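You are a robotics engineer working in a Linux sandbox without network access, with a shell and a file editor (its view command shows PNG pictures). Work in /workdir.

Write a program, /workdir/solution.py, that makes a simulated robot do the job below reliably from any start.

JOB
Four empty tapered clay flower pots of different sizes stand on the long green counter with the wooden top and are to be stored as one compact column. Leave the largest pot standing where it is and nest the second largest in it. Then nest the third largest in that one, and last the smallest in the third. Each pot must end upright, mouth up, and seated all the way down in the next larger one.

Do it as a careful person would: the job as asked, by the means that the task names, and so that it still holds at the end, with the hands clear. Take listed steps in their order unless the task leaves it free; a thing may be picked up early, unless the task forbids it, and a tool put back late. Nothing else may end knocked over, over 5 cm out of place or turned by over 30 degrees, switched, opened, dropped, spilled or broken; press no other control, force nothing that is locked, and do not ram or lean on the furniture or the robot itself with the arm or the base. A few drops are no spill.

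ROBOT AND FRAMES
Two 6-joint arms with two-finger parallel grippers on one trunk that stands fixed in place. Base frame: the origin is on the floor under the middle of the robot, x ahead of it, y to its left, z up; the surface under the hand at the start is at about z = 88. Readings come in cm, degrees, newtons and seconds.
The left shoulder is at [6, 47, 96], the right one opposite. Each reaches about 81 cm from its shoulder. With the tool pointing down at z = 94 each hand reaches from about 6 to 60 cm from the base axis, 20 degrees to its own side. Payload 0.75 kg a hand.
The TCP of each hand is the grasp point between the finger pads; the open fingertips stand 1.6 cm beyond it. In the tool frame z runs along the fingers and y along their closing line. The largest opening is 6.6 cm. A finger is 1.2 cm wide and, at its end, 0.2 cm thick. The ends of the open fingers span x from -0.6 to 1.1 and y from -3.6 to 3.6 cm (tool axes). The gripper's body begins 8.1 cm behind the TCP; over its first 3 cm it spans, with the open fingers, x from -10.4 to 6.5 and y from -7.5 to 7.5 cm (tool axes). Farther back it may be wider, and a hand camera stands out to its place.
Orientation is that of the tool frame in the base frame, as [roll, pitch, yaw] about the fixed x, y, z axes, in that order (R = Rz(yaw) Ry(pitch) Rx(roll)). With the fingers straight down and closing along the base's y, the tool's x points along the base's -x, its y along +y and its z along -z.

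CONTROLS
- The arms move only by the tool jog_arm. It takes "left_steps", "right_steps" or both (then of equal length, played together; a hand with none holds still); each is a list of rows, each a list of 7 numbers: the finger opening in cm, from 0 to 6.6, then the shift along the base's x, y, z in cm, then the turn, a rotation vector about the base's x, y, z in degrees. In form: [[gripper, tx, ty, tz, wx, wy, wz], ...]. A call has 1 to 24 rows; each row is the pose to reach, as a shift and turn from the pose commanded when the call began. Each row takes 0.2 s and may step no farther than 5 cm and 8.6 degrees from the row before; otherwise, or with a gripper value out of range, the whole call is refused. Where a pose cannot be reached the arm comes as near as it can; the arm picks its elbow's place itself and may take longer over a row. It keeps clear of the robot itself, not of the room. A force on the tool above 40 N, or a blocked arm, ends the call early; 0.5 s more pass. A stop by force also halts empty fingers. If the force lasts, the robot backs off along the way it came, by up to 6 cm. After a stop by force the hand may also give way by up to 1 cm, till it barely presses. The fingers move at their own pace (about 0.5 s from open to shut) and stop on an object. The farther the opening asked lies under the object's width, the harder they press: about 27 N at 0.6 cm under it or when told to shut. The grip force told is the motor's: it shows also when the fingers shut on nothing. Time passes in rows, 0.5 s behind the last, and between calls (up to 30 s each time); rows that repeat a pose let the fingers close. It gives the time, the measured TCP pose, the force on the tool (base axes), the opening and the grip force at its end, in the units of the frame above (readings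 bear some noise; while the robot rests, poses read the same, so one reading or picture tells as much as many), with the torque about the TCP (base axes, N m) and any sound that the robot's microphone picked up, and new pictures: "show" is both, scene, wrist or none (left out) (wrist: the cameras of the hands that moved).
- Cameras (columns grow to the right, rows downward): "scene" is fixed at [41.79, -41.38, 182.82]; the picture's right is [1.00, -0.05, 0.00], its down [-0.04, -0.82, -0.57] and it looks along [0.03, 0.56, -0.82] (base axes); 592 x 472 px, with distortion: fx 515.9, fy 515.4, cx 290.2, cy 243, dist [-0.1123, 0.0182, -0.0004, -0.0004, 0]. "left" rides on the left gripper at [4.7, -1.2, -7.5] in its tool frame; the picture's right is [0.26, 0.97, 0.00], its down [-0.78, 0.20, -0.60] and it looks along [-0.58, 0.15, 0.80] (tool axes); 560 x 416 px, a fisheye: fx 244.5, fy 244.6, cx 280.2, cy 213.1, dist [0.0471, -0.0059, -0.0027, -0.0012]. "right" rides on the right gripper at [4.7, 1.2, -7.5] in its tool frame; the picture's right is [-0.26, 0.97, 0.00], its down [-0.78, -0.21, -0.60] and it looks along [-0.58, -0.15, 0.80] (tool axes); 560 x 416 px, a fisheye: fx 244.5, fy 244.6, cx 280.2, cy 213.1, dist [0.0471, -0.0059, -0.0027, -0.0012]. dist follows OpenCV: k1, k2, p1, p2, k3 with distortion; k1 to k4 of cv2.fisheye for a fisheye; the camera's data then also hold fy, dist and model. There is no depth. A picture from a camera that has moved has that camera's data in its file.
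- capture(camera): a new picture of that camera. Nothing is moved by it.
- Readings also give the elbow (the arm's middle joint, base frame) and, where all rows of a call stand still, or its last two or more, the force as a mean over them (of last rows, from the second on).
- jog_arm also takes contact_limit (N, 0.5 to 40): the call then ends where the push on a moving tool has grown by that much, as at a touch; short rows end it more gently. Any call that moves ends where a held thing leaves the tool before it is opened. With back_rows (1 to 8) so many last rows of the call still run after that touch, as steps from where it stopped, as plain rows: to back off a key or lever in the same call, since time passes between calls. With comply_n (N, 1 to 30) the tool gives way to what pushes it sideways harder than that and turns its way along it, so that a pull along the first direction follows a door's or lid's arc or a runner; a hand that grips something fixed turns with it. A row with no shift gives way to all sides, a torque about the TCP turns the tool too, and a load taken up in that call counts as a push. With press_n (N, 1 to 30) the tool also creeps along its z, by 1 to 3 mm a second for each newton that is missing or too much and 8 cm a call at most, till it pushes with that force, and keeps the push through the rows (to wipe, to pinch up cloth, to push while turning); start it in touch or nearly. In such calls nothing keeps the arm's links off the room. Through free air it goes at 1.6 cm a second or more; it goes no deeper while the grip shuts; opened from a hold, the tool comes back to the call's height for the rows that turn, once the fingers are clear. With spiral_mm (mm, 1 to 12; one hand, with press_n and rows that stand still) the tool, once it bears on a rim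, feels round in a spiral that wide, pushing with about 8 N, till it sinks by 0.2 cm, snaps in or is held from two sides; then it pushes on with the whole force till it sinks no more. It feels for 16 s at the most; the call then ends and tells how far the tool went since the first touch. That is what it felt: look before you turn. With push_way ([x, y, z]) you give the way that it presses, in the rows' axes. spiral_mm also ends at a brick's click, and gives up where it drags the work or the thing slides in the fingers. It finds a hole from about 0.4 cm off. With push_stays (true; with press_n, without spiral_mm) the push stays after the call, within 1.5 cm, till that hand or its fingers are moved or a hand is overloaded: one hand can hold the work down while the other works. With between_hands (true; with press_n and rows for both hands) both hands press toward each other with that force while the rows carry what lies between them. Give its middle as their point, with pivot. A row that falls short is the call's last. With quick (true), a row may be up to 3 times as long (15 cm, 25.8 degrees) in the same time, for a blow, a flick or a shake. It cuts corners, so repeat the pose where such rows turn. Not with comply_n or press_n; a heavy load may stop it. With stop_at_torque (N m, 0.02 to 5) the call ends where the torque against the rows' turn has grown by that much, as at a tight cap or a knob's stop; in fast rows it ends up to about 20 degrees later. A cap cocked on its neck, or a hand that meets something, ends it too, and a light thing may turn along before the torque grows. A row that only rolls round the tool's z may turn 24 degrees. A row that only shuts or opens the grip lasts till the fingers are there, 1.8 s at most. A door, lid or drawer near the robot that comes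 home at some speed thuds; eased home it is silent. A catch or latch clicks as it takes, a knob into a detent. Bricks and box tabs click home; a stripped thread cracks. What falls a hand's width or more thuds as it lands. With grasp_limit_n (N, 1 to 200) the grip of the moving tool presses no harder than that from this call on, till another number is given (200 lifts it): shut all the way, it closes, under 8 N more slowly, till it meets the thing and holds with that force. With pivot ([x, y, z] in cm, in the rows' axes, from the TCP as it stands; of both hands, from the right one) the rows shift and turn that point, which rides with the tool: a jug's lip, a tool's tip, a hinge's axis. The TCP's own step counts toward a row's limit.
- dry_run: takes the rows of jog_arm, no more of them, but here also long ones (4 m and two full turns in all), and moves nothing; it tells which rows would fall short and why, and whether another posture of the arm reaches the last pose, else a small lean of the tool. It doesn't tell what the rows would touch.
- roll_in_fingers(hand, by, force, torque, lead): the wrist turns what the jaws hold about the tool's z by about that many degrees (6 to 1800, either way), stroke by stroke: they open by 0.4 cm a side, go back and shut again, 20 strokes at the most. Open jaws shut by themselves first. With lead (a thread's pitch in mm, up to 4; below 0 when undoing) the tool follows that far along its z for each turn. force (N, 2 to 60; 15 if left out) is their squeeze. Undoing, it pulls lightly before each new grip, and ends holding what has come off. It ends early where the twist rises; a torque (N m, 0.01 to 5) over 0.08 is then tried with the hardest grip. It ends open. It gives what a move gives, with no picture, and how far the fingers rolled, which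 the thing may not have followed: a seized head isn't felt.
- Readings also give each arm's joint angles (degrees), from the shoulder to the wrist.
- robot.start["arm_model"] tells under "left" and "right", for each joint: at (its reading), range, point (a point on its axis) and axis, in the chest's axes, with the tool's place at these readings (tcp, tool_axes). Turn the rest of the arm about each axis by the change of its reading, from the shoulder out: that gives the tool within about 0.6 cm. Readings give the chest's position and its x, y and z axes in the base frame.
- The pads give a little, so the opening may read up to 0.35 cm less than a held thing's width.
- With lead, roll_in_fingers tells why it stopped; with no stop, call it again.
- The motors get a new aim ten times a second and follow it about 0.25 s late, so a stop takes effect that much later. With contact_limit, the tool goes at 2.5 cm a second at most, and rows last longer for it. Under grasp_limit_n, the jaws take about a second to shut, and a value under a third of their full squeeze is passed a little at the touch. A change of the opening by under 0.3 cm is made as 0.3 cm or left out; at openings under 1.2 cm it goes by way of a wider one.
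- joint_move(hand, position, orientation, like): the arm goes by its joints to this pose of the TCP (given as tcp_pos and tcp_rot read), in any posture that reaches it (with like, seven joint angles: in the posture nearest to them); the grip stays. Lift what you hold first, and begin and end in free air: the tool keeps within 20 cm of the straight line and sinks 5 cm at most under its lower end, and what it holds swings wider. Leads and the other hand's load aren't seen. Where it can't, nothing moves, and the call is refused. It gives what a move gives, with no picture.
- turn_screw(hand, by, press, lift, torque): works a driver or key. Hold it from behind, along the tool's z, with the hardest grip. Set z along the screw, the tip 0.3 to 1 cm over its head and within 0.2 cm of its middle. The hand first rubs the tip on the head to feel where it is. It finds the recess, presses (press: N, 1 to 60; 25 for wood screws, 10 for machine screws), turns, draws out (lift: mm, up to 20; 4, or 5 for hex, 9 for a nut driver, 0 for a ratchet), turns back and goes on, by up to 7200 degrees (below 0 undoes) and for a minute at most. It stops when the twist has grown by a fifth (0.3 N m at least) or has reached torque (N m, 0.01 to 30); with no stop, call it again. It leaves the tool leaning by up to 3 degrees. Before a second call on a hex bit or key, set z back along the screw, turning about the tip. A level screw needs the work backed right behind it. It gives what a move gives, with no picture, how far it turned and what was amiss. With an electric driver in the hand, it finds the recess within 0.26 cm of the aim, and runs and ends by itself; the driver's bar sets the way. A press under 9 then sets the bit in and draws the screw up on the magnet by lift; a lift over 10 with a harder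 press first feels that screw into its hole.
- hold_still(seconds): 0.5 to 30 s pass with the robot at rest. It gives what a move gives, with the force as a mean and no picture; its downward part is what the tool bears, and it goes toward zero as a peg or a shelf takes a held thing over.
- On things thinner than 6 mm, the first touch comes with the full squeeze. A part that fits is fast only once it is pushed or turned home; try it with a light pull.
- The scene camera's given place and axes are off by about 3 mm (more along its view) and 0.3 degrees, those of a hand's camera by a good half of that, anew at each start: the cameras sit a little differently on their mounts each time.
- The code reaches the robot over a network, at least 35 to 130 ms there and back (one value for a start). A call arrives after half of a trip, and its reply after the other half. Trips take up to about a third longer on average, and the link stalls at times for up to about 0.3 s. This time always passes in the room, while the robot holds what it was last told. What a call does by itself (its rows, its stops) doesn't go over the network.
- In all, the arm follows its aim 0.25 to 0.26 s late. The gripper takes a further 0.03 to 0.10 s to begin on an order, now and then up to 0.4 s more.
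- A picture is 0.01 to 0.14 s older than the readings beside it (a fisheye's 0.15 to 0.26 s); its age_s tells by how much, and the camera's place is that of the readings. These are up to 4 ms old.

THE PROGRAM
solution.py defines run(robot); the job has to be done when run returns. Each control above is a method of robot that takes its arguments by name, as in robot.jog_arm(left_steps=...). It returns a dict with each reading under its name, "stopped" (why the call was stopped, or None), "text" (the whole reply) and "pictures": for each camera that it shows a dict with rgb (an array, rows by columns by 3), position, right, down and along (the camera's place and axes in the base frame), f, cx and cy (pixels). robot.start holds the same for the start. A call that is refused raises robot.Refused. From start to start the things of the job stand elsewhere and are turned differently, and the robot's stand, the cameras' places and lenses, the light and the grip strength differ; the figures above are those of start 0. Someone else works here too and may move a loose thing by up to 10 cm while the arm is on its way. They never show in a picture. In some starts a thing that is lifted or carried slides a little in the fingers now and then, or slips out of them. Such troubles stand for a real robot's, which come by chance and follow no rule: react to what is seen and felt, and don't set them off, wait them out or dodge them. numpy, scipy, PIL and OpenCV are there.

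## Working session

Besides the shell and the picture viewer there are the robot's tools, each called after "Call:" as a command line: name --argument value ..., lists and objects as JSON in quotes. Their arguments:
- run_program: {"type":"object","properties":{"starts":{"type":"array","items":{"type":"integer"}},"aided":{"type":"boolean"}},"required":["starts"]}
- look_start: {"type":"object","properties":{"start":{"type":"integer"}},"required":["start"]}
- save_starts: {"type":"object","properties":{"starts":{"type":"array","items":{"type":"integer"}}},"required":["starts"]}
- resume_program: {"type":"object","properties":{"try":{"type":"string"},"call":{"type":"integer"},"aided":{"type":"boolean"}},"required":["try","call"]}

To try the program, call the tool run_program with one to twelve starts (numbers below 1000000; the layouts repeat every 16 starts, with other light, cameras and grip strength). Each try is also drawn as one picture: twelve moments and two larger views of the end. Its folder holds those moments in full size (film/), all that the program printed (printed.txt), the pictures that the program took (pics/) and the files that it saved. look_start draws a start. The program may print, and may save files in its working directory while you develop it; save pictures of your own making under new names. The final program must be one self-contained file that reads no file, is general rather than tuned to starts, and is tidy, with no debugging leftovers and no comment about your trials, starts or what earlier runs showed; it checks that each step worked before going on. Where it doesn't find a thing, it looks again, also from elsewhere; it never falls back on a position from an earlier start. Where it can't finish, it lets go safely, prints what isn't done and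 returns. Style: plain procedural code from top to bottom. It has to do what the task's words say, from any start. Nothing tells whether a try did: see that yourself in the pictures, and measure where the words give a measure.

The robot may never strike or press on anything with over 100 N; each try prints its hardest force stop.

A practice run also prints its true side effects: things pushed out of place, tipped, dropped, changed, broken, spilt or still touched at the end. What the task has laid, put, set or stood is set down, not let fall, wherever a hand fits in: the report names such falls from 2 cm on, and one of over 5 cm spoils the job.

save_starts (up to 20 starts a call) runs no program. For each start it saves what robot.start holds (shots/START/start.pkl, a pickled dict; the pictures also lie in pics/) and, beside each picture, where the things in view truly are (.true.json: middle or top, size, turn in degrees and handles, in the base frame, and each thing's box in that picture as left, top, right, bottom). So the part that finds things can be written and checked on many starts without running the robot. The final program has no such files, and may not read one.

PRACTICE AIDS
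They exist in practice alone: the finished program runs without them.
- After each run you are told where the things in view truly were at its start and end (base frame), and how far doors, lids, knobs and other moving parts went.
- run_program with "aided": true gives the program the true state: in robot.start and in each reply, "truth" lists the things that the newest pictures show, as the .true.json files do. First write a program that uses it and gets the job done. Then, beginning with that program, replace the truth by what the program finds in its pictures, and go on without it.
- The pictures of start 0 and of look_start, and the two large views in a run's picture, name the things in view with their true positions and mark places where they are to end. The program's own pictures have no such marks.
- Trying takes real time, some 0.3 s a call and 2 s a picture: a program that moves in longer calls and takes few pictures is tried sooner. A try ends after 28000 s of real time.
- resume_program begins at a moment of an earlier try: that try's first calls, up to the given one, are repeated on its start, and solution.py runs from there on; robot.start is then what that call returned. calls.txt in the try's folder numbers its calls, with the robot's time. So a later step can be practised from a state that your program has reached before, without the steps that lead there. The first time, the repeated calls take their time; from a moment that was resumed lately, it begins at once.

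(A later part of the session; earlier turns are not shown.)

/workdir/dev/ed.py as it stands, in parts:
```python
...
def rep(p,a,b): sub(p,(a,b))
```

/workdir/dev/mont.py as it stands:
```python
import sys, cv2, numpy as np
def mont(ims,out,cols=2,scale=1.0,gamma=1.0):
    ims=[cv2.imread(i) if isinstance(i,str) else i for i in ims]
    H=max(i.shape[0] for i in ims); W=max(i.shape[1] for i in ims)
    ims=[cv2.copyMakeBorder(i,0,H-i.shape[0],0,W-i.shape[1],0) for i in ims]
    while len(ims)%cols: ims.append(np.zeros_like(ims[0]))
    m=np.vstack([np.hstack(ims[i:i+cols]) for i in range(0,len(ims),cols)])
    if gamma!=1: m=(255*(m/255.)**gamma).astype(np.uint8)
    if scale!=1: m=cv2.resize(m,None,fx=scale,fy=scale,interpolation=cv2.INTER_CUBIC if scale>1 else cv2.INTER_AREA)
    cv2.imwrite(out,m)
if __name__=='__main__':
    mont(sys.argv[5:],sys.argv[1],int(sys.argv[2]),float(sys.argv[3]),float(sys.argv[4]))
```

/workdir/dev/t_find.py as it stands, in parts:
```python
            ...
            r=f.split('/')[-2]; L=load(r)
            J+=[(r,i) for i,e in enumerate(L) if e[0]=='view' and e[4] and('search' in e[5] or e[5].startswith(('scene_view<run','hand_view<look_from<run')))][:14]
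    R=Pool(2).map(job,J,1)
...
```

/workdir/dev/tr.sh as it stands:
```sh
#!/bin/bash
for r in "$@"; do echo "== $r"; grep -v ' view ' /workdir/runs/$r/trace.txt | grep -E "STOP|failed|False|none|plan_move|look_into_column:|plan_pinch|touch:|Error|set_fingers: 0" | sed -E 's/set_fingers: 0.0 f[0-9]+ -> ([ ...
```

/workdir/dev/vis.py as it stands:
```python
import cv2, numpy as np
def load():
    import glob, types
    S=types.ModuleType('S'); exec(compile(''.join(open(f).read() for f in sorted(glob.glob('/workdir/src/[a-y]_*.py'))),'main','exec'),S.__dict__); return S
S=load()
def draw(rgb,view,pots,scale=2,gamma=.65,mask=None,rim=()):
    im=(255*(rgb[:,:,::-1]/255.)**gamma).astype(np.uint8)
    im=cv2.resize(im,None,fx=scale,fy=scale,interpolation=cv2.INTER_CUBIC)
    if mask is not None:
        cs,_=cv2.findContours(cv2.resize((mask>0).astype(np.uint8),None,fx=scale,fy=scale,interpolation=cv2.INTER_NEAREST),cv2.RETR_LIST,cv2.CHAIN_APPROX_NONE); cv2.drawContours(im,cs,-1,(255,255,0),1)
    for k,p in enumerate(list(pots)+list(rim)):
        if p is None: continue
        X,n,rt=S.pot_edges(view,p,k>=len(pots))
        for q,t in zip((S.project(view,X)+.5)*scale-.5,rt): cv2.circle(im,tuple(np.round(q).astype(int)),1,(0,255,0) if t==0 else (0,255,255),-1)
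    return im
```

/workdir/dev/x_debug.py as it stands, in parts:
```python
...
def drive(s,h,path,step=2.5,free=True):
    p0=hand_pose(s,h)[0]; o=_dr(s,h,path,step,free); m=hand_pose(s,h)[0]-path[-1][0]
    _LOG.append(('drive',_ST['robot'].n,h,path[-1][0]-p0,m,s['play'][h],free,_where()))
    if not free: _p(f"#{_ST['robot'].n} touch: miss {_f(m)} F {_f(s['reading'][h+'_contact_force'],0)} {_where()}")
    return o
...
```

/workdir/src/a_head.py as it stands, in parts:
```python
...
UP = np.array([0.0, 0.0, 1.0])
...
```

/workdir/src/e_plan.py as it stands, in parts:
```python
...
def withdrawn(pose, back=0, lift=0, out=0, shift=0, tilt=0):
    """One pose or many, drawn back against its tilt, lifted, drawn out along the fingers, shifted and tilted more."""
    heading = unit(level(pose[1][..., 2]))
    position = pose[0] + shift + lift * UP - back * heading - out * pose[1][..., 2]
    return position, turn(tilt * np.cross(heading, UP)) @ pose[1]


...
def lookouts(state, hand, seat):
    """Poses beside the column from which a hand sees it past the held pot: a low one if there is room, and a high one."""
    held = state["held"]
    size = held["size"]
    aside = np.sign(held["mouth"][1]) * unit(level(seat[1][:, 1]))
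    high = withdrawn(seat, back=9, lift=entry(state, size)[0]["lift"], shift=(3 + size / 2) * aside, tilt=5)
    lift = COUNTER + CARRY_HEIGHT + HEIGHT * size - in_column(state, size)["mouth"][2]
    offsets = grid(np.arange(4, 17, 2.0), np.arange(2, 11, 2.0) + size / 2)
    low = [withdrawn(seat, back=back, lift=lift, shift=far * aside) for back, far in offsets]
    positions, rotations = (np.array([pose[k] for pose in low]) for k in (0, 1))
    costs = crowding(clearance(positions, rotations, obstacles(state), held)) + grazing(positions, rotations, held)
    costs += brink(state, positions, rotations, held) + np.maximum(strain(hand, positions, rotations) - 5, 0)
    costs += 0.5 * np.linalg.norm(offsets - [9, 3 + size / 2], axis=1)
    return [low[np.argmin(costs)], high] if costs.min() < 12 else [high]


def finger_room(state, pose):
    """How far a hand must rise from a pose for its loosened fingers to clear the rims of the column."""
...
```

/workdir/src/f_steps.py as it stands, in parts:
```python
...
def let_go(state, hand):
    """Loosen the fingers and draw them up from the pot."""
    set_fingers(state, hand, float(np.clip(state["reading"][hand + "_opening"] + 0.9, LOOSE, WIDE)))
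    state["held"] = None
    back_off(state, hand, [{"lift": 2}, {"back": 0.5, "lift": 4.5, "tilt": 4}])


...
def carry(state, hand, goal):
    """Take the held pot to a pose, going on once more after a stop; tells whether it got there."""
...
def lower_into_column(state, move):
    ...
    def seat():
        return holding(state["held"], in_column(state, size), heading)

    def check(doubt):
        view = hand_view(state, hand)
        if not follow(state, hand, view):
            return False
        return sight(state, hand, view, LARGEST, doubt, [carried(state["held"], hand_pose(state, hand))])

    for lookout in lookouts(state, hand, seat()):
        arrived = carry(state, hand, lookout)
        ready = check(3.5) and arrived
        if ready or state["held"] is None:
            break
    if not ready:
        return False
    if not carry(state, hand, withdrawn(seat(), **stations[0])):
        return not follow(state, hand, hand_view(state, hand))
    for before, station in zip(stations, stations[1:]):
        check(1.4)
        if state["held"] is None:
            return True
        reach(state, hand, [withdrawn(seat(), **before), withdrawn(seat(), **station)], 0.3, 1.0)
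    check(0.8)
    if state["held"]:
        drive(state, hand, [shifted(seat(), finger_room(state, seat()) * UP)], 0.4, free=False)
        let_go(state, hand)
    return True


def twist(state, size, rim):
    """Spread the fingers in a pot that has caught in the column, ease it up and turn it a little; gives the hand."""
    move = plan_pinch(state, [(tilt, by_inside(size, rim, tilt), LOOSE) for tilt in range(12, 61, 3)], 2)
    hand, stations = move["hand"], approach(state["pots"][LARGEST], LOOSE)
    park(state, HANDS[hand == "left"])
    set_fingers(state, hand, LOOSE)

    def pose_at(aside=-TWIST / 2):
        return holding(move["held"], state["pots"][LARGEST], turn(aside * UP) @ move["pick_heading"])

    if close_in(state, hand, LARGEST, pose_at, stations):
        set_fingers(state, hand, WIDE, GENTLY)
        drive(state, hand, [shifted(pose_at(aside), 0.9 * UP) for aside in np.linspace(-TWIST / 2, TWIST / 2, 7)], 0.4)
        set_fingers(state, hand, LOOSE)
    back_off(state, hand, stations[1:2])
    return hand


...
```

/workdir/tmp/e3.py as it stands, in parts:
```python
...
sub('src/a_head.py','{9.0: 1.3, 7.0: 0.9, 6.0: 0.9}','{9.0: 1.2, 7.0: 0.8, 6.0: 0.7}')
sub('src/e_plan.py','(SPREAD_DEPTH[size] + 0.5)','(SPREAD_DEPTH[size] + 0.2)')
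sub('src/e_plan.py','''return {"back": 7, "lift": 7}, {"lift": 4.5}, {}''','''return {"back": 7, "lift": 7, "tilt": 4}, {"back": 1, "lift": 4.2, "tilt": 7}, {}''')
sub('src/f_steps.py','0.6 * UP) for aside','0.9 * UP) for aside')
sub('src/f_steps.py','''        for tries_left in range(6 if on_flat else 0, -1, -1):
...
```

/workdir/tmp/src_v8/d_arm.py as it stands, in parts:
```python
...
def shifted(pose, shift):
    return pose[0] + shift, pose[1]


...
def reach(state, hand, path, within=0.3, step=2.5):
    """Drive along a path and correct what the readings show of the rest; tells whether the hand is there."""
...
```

```bash
cd /workdir && grep -h "reach: failed.*lower_into_column" runs/02[89]*/trace.txt runs/03*/trace.txt | cut -c1-120; python - <<'E'
import sys; sys.path.insert(0,'dev')
from ed import rep
rep('src/e_plan.py','Poses beside the column from which a hand sees it past the held pot: a low one if there is room, and a high one.','Poses from which a hand sees the column past the held pot: a low one if there is room, and a high one.')
E
python build.py dev/x_debug.py
```

```text
#131 reach: failed miss [0.1 -0.1 0.3] travel<carry<lower_into_column
#42 reach: failed miss [-0.2 -0.1 0.1] lower_into_column<nest<run
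#136 reach: failed miss [1.4 -9.9 -6.3] travel<carry<lower_into_column
#94 reach: failed miss [-11.5 -1.1 -10.1] travel<carry<lower_into_column
#75 reach: failed miss [15.9 0.8 -8.7] travel<carry<lower_into_column
#81 reach: failed miss [0.2 0.1 0.2] travel<carry<lower_into_column
#88 reach: failed miss [8.7 -7.9 -9.2] travel<carry<lower_into_column
#109 reach: failed miss [6.5 -14.5 -6.5] travel<carry<lower_into_column
#125 reach: failed miss [2.7 -10.2 -8.3] travel<carry<lower_into_column
#52 reach: failed miss [-0.0 0.3 2.8] lower_into_column<nest<run
#99 reach: failed miss [0.5 7.3 -0.1] lower_into_column<nest<run
#74 reach: failed miss [7.9 -21.7 -9.6] travel<carry<lower_into_column
1409 lines
```

Call:
run_program --starts '[58,13]' --aided true

```text
start 58: the program ran to its end; ended at 409 s after 240 calls; force stops 0; side effects: none; picture: runs/037_start58/film.png
truly, at the start (base frame, cm): clay pot middle [42.0, 9.2, 92.0], turned -125.0 degrees; clay pot middle [72.7, -15.3, 91.1], turned 154.0 degrees; clay pot top [42.0, 9.2, 88.5], turned -125.0 degrees; clay pot middle [55.8, -15.9, 90.7], turned 131.0 degrees; clay pot top [72.7, -15.3, 88.5], turned 154.0 degrees; clay pot middle [60.0, 5.7, 92.9], turned -175.0 degrees
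truly, at the end (base frame, cm): clay pot middle [59.9, 5.6, 92.9], turned -121.0 degrees; clay pot top [59.9, 5.6, 88.5], turned -166.0 degrees; clay pot middle [59.9, 5.6, 92.6], turned 149.0 degrees; clay pot top [59.9, 5.6, 89.4], turned -121.0 degrees; clay pot middle [59.9, 5.6, 94.0], turned 149.0 degrees; clay pot top [59.9, 5.6, 89.9], turned 149.0 degrees; slice of bread middle [42.4, -58.0, 88.7]; batter jug middle [46.9, 59.8, 93.0], turned 30.0 degrees; kettle switch middle [55.3, -53.7, 91.8], turned to 0.0 degrees (shut 0.0, open 14.0); kettle lid middle [65.1, -48.5, 109.5], turned to -0.0 degrees (shut 0.0, open 82.0); slice of bread middle [42.4, -73.0, 88.7]; kettle middle [65.0, -51.3, 99.4], turned -90.0 degrees; kettle base middle [65.0, -48.2, 89.1], turned -90.0 degrees
truly, parts that move: kettle lid turns from 0 (shut) to 82 (open) degrees: -0 at the start, -0 to -0 on the way, -0 at the end; coffee mill crank turns from 0 (shut) to 360 (open) degrees: 0 at the start, 0 to 0 on the way, 0 at the end; kettle switch turns from 0 (shut) to 14 (open) degrees: 0 at the start, 0 to 0 on the way, 0 at the end; Bougies drawer slides from 0 (shut) to 409 (open) mm: 0 at the start, 0 to 0 on the way, 0 at the end; Bouchons drawer slides from 0 (shut) to 409 (open) mm: 0 at the start, 0 to 0 on the way, 0 at the end; Moules drawer slides from 0 (shut) to 409 (open) mm: 0 at the start, 0 to 0 on the way, 0 at the end; Serviettes drawer slides from 0 (shut) to 409 (open) mm: 0 at the start, 0 to 0 on the way, 0 at the end

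start 13: the program ran to its end; ended at 189 s after 126 calls; force stops 0; side effects: none; picture: runs/037_start13/film.png
truly, at the start (base frame, cm): clay pot middle [29.4, 4.8, 92.0], turned 1.0 degrees; clay pot middle [56.4, -30.0, 91.1], turned 97.0 degrees; clay pot top [29.4, 4.8, 88.5], turned 1.0 degrees; clay pot middle [39.9, -38.2, 90.7], turned -70.0 degrees; clay pot top [56.4, -30.0, 88.5], turned 97.0 degrees; waffle iron lid middle [47.8, 57.0, 98.0], turned to -0.0 degrees (shut 0.0, open 105.0); batter jug middle [36.9, 29.8, 93.0], turned 30.0 degrees; clay pot middle [48.3, -14.5, 92.9], turned 15.0 degrees; waffle iron middle [49.5, 57.0, 92.7], turned -90.0 degrees; coffee mill crank middle [65.5, -43.8, 109.5], turned to 0.0 degrees (shut 0.0, open 360.0)
truly, at the end (base frame, cm): clay pot middle [48.6, -14.2, 92.9], turned -25.0 degrees; clay pot top [48.6, -14.2, 88.5], turned 20.0 degrees; clay pot middle [48.6, -14.2, 92.6], turned 110.0 degrees; clay pot top [48.6, -14.2, 89.4], turned -25.0 degrees; clay pot middle [48.6, -14.2, 93.9], turned -25.0 degrees; clay pot top [48.6, -14.2, 89.9], turned 110.0 degrees; waffle iron lid middle [47.8, 57.0, 98.0], turned to -0.0 degrees (shut 0.0, open 105.0); batter jug middle [36.9, 29.8, 93.0], turned 30.0 degrees; waffle iron middle [49.5, 57.0, 92.7], turned -90.0 degrees; coffee mill crank middle [65.5, -43.8, 109.5], turned to 0.0 degrees (shut 0.0, open 360.0); kettle lid middle [55.1, -78.5, 109.5], turned to -0.0 degrees (shut 0.0, open 82.0); Bougies drawer middle [49.2, -45.0, 75.6], slid to 0.0 (shut 0.0, open 40.9); clay pot middle [48.6, -14.2, 92.9], turned 20.0 degrees
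truly, parts that move: waffle iron lid turns from 0 (shut) to 105 (open) degrees: -0 at the start, -0 to -0 on the way, -0 at the end; coffee mill crank turns from 0 (shut) to 360 (open) degrees: 0 at the start, 0 to 0 on the way, 0 at the end; Bougies drawer slides from 0 (shut) to 409 (open) mm: 0 at the start, 0 to 0 on the way, 0 at the end; kettle lid turns from 0 (shut) to 82 (open) degrees: -0 at the start, -0 to -0 on the way, -0 at the end; Bouchons drawer slides from 0 (shut) to 409 (open) mm: 0 at the start, 0 to 0 on the way, 0 at the end; waffle iron switch turns from 0 (shut) to 48 (open) degrees: 0 at the start, 0 to 0 on the way, 0 at the end
```

```bash
cd /workdir && python dev/sm.py 037; bash dev/tr.sh 037_start58 | cut -c1-170; for r in 037_start58 037_start13; do grep -h "find_front\|lookouts\|<check" runs/$r/trace.txt | sed 's/<lower_into_column//; s/hand_view<//' | cut -c1-105; done; python dev/t_loss.py 037
```

```text
037_start13 L13 9:92.9 7:92.6 6:93.9 col 0.4cm 5deg pinches 7 moves 3 {'sightF': 3} 
037_start58 L10 9:92.9 7:92.6 6:94.0 col 0.1cm 9deg pinches 10 moves 6 {'slip': 1, 'sightF': 1, 'followF': 1, 'travelF': 1} 
== 037_start58
#9 plan_pinch: left c16 t45 h-54
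w0.5@-54 w0.43@-54 
#26 touch: miss [-0.1 -0.1 0.0] F [-0 -1 1] feel_flat
#29 plan_move: 9.0 left t48 s-1 o3.0 c17 h-48>-54 nest True goal [60.3 5.5 99.0]
w0.43@-48 
#50 sight: False
#58 touch: miss [-0.0 0.0 -0.3] F [14 -12 1] lower_into_column
#63 look_into_column: 9.0 -0.87 true [0.0 0.0 -0.9] col [59.9 5.6]y-166 t0 dyaw 0
#63 plan_move: 7.0 right t66 s1 o3.0 c17 h42>24 nest False goal [46.2 6.0 94.3]
w0.72@42 
#97 STOP stopped in row 6 (right hand): the held thing left the tool; the commanded pose is now the measured one | stopped in row 6 (right hand): the 
#97 reach: failed miss [20.9 -17.0 5.9] travel<carry<set_down
#97 travel: failed
#100 follow: False
#101 plan_move: 7.0 right t69 s-1 o3.0 c20 h42>24 nest False goal [46.2 12.0 94.3]
w0.76@42 
#137 touch: miss [0.0 -0.3 -0.2] F [3 6 -2] set_down
#139 plan_move: 7.0 left t45 s-1 o3.0 c17 h-42>-54 nest True goal [60.1 5.4 97.6]
w0.72@-42 w0.4@-59 
#169 touch: miss [0.0 -0.0 -0.2] F [-8 4 -5] lower_into_column
#174 look_into_column: 7.0 -1.25 true [0.0 0.0 -2.1] col [59.9 5.6]y-166 t0 dyaw 0
#174 plan_move: 6.0 right t24 s1 o3.0 c4 h48>48 nest False goal [46.2 -6.0 93.4]
w0.68@48 
#198 touch: miss [-0.1 0.0 0.0] F [7 8 1] set_down
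#200 plan_move: 6.0 left t45 s-1 o3.0 c17 h-54>-54 nest True goal [60.1 5.5 96.3]
w0.65@-54 w0.36@-68 
#232 touch: miss [0.0 -0.1 0.4] F [-14 11 -6] lower_into_column
#237 look_into_column: 6.0 0.90 true [0.0 0.0 -1.2] col [59.9 5.6]y-166 t0 dyaw 0
#2 find_front: 35.2
#44 lookouts: [59.0 16.5 99.6] [57.2 14.0 109.8]
#47 view 79 check tcp [59.2 16.4 99.6] open 0.4  11:[59.9 5.6 92.9]t0y-166 9:[62.2 19.2 94.2]t0y-119 7:[7
     fit 9 follow<check at [62.48 19.11 98.22] d [-0.05 -0.01 -0.06] ax [-0.5 0.1] m 0.98 n 81 0.1s
     fit 11 sight<check at [59.69 5.12 97.52] d [-0.61 -0.36 -0.51] ax [-0.1 -0.3] m 0.92 n 40 0.1s
#50 view 86 check tcp [55.9 3.1 109.8] open 0.4  11:[59.9 5.6 92.9]t0y-166 9:[59.4 5.1 104.4]t11y-120 7:[
     fit 11 sight<check at [60.44 5.44 97.70] d [0.75 0.33 0.16] ax [-0.6 0.0] m 0.96 n 17 0.0s
#54 view 94 check tcp [56.3 2.8 105.1] open 0.4  11:[59.9 5.6 92.9]t0y-166 9:[59.5 5.3 99.6]t5y-119 7:[72
     fit 11 sight<check at [60.31 5.46 97.79] d [0.62 0.35 0.25] ax [1.3 -1.1] m 1.00 n 41 0.1s
#57 view 100 check tcp [57.2 2.7 101.1] open 0.4  11:[59.9 5.6 92.9]t0y-166 9:[60.0 5.5 95.6]t1y-119 7:[7
     fit 11 sight<check at [60.30 5.49 97.81] d [-0.08 0.08 0.18] ax [-0.2 -0.5] m 0.96 n 51 0.1s
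#160 lookouts: [57.2 16.3 97.2] [57.0 15.0 107.2]
#162 view 292 check tcp [57.3 16.4 96.9] open 0.4  11:[59.9 5.6 92.9]t0y-166 9:[59.9 5.6 92.9]t0y-121 7:[
     fit 7 follow<check at [60.18 17.78 96.27] d [-0.08 -0.02 0.05] ax [-0.2 0.3] m 1.00 n 65 0.1s
     fit 11 sight<check at [59.75 5.03 97.72] d [-0.39 -0.37 -0.11] ax [-0.5 -0.1] m 0.93 n 24 0.1s
#164 view 297 check tcp [56.4 4.2 106.7] open 0.4  11:[59.9 5.6 92.9]t0y-166 9:[59.9 5.6 92.9]t0y-121 7:[
     fit 11 sight<check at [60.34 5.42 97.85] d [0.59 0.39 0.13] ax [-0.7 -0.5] m 1.00 n 53 0.1s
#166 view 301 check tcp [57.0 4.3 103.0] open 0.4  11:[59.9 5.6 92.9]t0y-166 9:[59.9 5.6 92.9]t0y-121 7:[
     fit 11 sight<check at [60.18 5.42 97.85] d [-0.10 0.04 0.09] ax [-0.1 0.4] m 1.00 n 71 0.1s
#168 view 305 check tcp [57.3 4.2 99.5] open 0.4  11:[59.9 5.6 92.9]t0y-166 9:[59.9 5.6 92.9]t0y-121 7:[5
     fit 11 sight<check at [60.12 5.48 97.94] d [-0.05 0.04 0.16] ax [-0.6 0.5] m 1.00 n 69 0.1s
#223 lookouts: [57.3 16.4 96.7] [57.1 15.0 106.6]
#225 view 409 check tcp [57.2 16.4 96.4] open 0.36  11:[59.9 5.6 92.9]t0y-166 9:[59.9 5.6 92.9]t0y-121 7:
     fit 6 follow<check at [59.66 17.52 95.32] d [-0.06 -0.04 0.01] ax [0.3 -0.2] m 1.00 n 69 0.1s
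     fit 11 sight<check at [59.72 5.14 97.72] d [-0.39 -0.32 -0.04] ax [-0.2 0.3] m 1.00 n 25 0.1s
#227 view 414 check tcp [56.9 4.7 106.5] open 0.36  11:[59.9 5.6 92.9]t0y-166 9:[59.9 5.6 92.9]t0y-121 7:
     fit 11 sight<check at [60.30 5.48 97.84] d [0.57 0.35 0.14] ax [-0.5 -0.7] m 1.00 n 52 0.1s
#229 view 418 check tcp [57.4 4.9 102.5] open 0.36  11:[59.9 5.6 92.9]t0y-166 9:[59.9 5.6 92.9]t0y-121 7:
     fit 11 sight<check at [60.22 5.32 97.98] d [-0.04 -0.11 0.24] ax [-1.0 0.8] m 1.00 n 72 0.1s
#231 view 422 check tcp [57.7 4.3 98.5] open 0.36  11:[59.9 5.6 92.9]t0y-166 9:[59.9 5.6 92.9]t0y-121 7:[
     fit 6 follow<check at [59.89 5.41 96.78] d [-0.27 -0.04 -0.65] ax [1.1 0.9] m 0.55 n 18 0.2s
     fit 11 sight<check at [60.12 5.50 97.93] d [-0.05 0.12 0.12] ax [0.4 -0.1] m 1.00 n 59 0.1s
#2 find_front: 25.0
#34 lookouts: [37.9 -18.2 99.1] [39.3 -18.2 108.8]
#36 view 57 check tcp [38.0 -18.2 99.0] open 0.41  11:[48.5 -14.2 92.9]t0y20 9:[35.6 -14.8 94.5]t1y-25 7:
     fit 9 follow<check at [35.83 -14.82 98.22] d [0.00 -0.04 -0.07] ax [0.1 0.6] m 1.00 n 67 0.1s
     fit 11 sight<check at [48.97 -14.33 97.52] d [0.19 0.00 0.02] ax [0.1 0.0] m 0.95 n 7 0.1s
#38 view 62 check tcp [39.4 -18.0 108.6] open 0.41  11:[48.5 -14.2 92.9]t0y20 9:[37.3 -14.4 104.1]t5y-25 
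     fit 9 follow<check at [37.27 -14.50 107.75] d [-0.01 0.10 -0.04] ax [-4.0 -2.8] m 1.00 n 61 0.1s
     fit 11 sight<check at [49.01 -14.10 97.47] d [0.23 0.23 -0.04] ax [-0.1 -0.4] m 0.98 n 42 0.1s
#40 view 67 check tcp [50.4 -18.4 109.0] open 0.41  11:[48.5 -14.2 92.9]t0y20 9:[48.6 -14.4 104.7]t11y-25
     fit 11 sight<check at [48.70 -13.94 97.32] d [-0.30 0.20 -0.13] ax [0.3 0.8] m 0.76 n 37 0.1s
#42 view 71 check tcp [50.5 -17.9 104.6] open 0.41  11:[48.5 -14.2 92.9]t0y20 9:[48.4 -14.3 100.1]t5y-25 
     fit 11 sight<check at [48.84 -13.92 97.15] d [0.13 -0.04 -0.26] ax [-1.2 1.0] m 0.85 n 45 0.1s
#44 view 75 check tcp [50.9 -17.2 100.5] open 0.41  11:[48.5 -14.2 92.9]t0y20 9:[48.6 -13.9 95.9]t1y-25 7
     fit 11 sight<check at [48.79 -14.00 97.28] d [0.01 -0.14 -0.06] ax [0.8 0.4] m 0.89 n 47 0.1s
#64 lookouts: [44.7 -24.2 97.6] [44.8 -22.8 107.2]
#66 view 115 check tcp [44.6 -24.4 98.1] open 0.38  11:[48.6 -14.2 92.9]t0y20 9:[48.6 -14.2 92.9]t0y-25 7
     fit 7 follow<check at [46.64 -26.80 97.00] d [0.03 -0.00 0.03] ax [0.5 -1.0] m 0.99 n 71 0.1s
     fit 11 sight<check at [48.96 -14.07 97.53] d [0.06 0.01 0.10] ax [-0.2 0.2] m 0.99 n 14 0.1s
#68 view 120 check tcp [45.0 -22.4 107.1] open 0.38  11:[48.6 -14.2 92.9]t0y20 9:[48.6 -14.2 92.9]t0y-25 
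     fit 7 follow<check at [46.87 -24.82 106.09] d [-0.16 -0.03 0.08] ax [-4.0 -2.7] m 1.00 n 68 0.0s
     fit 11 sight<check at [49.12 -13.92 97.14] d [0.21 0.16 -0.29] ax [-0.3 0.6] m 0.94 n 60 0.0s
#70 view 125 check tcp [46.4 -12.3 107.0] open 0.38  11:[48.6 -14.2 92.9]t0y20 9:[48.6 -14.2 92.9]t0y-25 
     fit 11 sight<check at [48.89 -14.13 97.35] d [-0.20 -0.27 0.17] ax [1.3 0.4] m 0.99 n 77 0.0s
#72 view 129 check tcp [46.8 -12.1 102.9] open 0.38  11:[48.6 -14.2 92.9]t0y20 9:[48.6 -14.2 92.9]t0y-25 
     fit 11 sight<check at [48.91 -14.23 97.38] d [-0.15 -0.15 0.14] ax [0.5 -0.6] m 1.00 n 72 0.1s
#74 view 133 check tcp [47.0 -11.9 99.4] open 0.38  11:[48.6 -14.2 92.9]t0y20 9:[48.6 -14.2 92.9]t0y-25 7
     fit 11 sight<check at [48.73 -14.23 97.46] d [-0.22 0.04 0.16] ax [-2.0 2.5] m 1.00 n 66 0.1s
#107 lookouts: [44.6 -24.3 96.7] [44.7 -22.9 106.4]
#109 view 195 check tcp [44.6 -24.4 96.2] open 0.36  11:[48.6 -14.2 92.9]t0y20 9:[48.6 -14.2 92.9]t0y-25 
     fit 6 follow<check at [46.36 -26.31 95.03] d [0.01 -0.05 -0.03] ax [1.8 -0.4] m 1.00 n 71 0.1s
     fit 11 sight<check at [48.89 -13.93 97.44] d [-0.07 0.11 0.03] ax [0.2 -0.0] m 0.88 n 8 0.1s
#111 view 200 check tcp [45.1 -22.6 106.3] open 0.36  11:[48.6 -14.2 92.9]t0y20 9:[48.6 -14.2 92.9]t0y-25
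     fit 6 follow<check at [46.98 -24.51 105.10] d [0.05 0.00 -0.06] ax [-2.6 -4.0] m 1.00 n 67 0.1s
     fit 11 sight<check at [48.81 -14.07 97.65] d [-0.14 -0.04 0.23] ax [0.7 -0.0] m 0.89 n 58 0.1s
#113 view 205 check tcp [46.1 -12.9 106.3] open 0.36  11:[48.6 -14.2 92.9]t0y20 9:[48.6 -14.2 92.9]t0y-25
     fit 11 sight<check at [48.84 -14.17 97.35] d [-0.02 -0.09 -0.32] ax [1.1 1.1] m 0.99 n 79 0.2s
#115 view 209 check tcp [46.7 -12.5 102.5] open 0.36  11:[48.6 -14.2 92.9]t0y20 9:[48.6 -14.2 92.9]t0y-25
     fit 11 sight<check at [48.99 -14.10 97.49] d [0.02 -0.07 -0.08] ax [-0.7 -1.3] m 1.00 n 76 0.1s
#117 view 213 check tcp [46.8 -12.2 98.6] open 0.36  11:[48.6 -14.2 92.9]t0y20 9:[48.6 -14.2 92.9]t0y-25 
     fit 11 sight<check at [48.73 -14.33 97.57] d [-0.22 -0.15 0.02] ax [-0.4 0.6] m 1.00 n 67 0.1s
037_start58 97 r 7 foot h 8.3 at [67. -9.] col d 17 off [ 2. -1.] -> (array([0., 1.]), 't', 0, '') travel<carry
```

```bash
cd /workdir && cat dev/lg.py | head -30; cd dev && python lg.py x0.8 c3 037_start13 57 115 195 62 67 120 && cp ../tmp/a.png ../tmp/b.png
```

```text
import pickle,cv2,numpy as np,sys
from vis import S,draw
from mont import mont
def load(run):
    L=pickle.load(open(f'/workdir/runs/{run}/log.pkl','rb')); return L
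def view(L,i):
    e=L[i]; shot=dict(e[2]); shot['rgb']=cv2.imdecode(shot['rgb'],1); v=S.make_view(shot,*e[3]); v['rgb']=shot['rgb']; v['truth']=e[4]; v['args']=e[3]; v['where']=e[5]; return v
def fits(L,i): return [e for e in L if e[0]=='fit' and e[1]==i]
def mask(v,e): return np.unpackbits(e[5])[:v['open'].size].reshape(v['open'].shape).astype(np.float32)
def show(v,F,label,scale=1.2):
    im=draw(v['rgb'],v,[f for f,r in F if not r],scale,rim=[f for f,r in F if r],mask=v['open'] if v['args'] else None)
    if v['args']: im=im[:int(340*scale),int(50*scale):int(510*scale)]
    im=im.copy(); cv2.putText(im,label,(5,18),0,.55,(255,255,255),2); return im
if __name__=='__main__':
    o=[]; sc=1.2; cols=3
    for a in sys.argv[1:]:
        if a.startswith('x'): sc=float(a[1:])
        elif a.startswith('c'): cols=int(a[1:])
        elif '_' in a: L=load(a); run=a
        else:
            v=view(L,int(a)); F=fits(L,int(a))
            o.append(show(v,[(e[7],e[6]) for e in F],f"{run[4:]} {a} "+' '.join(f"{e[7]['size']:.0f}:{e[7]['match']:.2f}" for e in F),sc))
    mont(o,'/workdir/tmp/a.png',cols)
```

View /workdir/tmp/b.png

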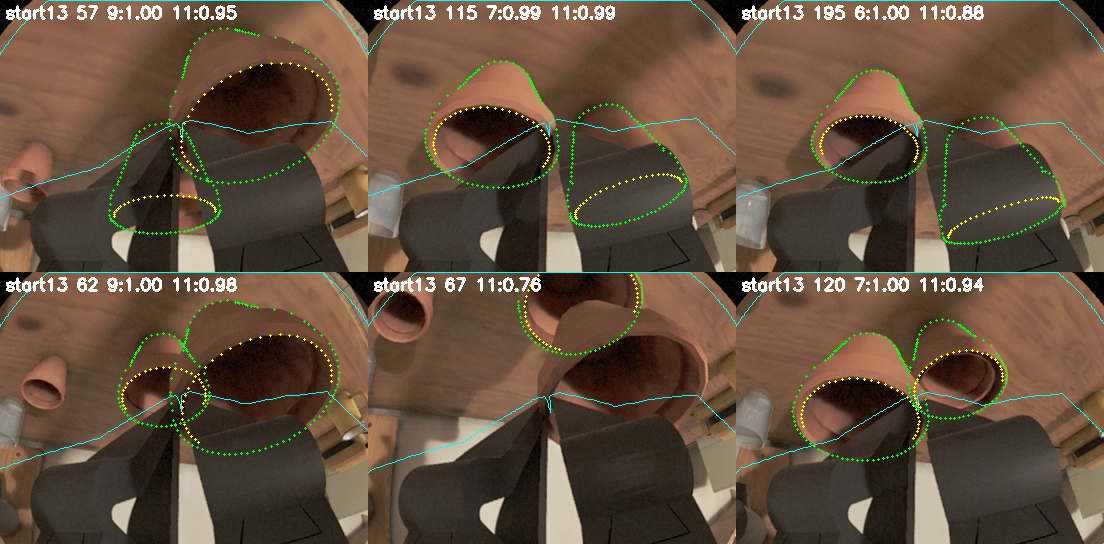

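```bash
cd /workdir && python - <<'E'
import sys; sys.path.insert(0,'dev')
from ed import rep
s=open('src/f_steps.py').read()
a=s.index('    for lookout in lookouts(state, hand, seat()):'); b=s.index('def twist(')
s=s[:a]+'''    for lookout in lookouts(state, hand, seat()):
        carry(state, hand, lookout)
        seen = check(3.5)
        if state["held"] is None:
            return False
        arrived = carry(state, hand, withdrawn(seat(), **stations[0]))
        seen = check(1.4 if seen else 1.8) or seen
        if state["held"] is None:
            return True
        if arrived and seen:
            break
    else:
        return False
    for before, station, doubt in zip(stations, stations[1:], (1.4, 0.8)):
        reach(state, hand, [withdrawn(seat(), **before), withdrawn(seat(), **station)], 0.3, 1.0)
        check(doubt)
        if state["held"] is None:
            return True
    drive(state, hand, [shifted(seat(), finger_room(state, seat()) * UP)], 0.4, free=False)
    let_go(state, hand)
    return True


'''+s[b:]
open('src/f_steps.py','w').write(s)
rep('src/e_plan.py','Poses from which a hand sees the column past the held pot: a low one if there is room, and a high one.','Poses beside the column for a look at it and at the held pot: a low one if there is room, and a high one.')
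E
python build.py dev/x_debug.py
```

```text
1411 lines
```

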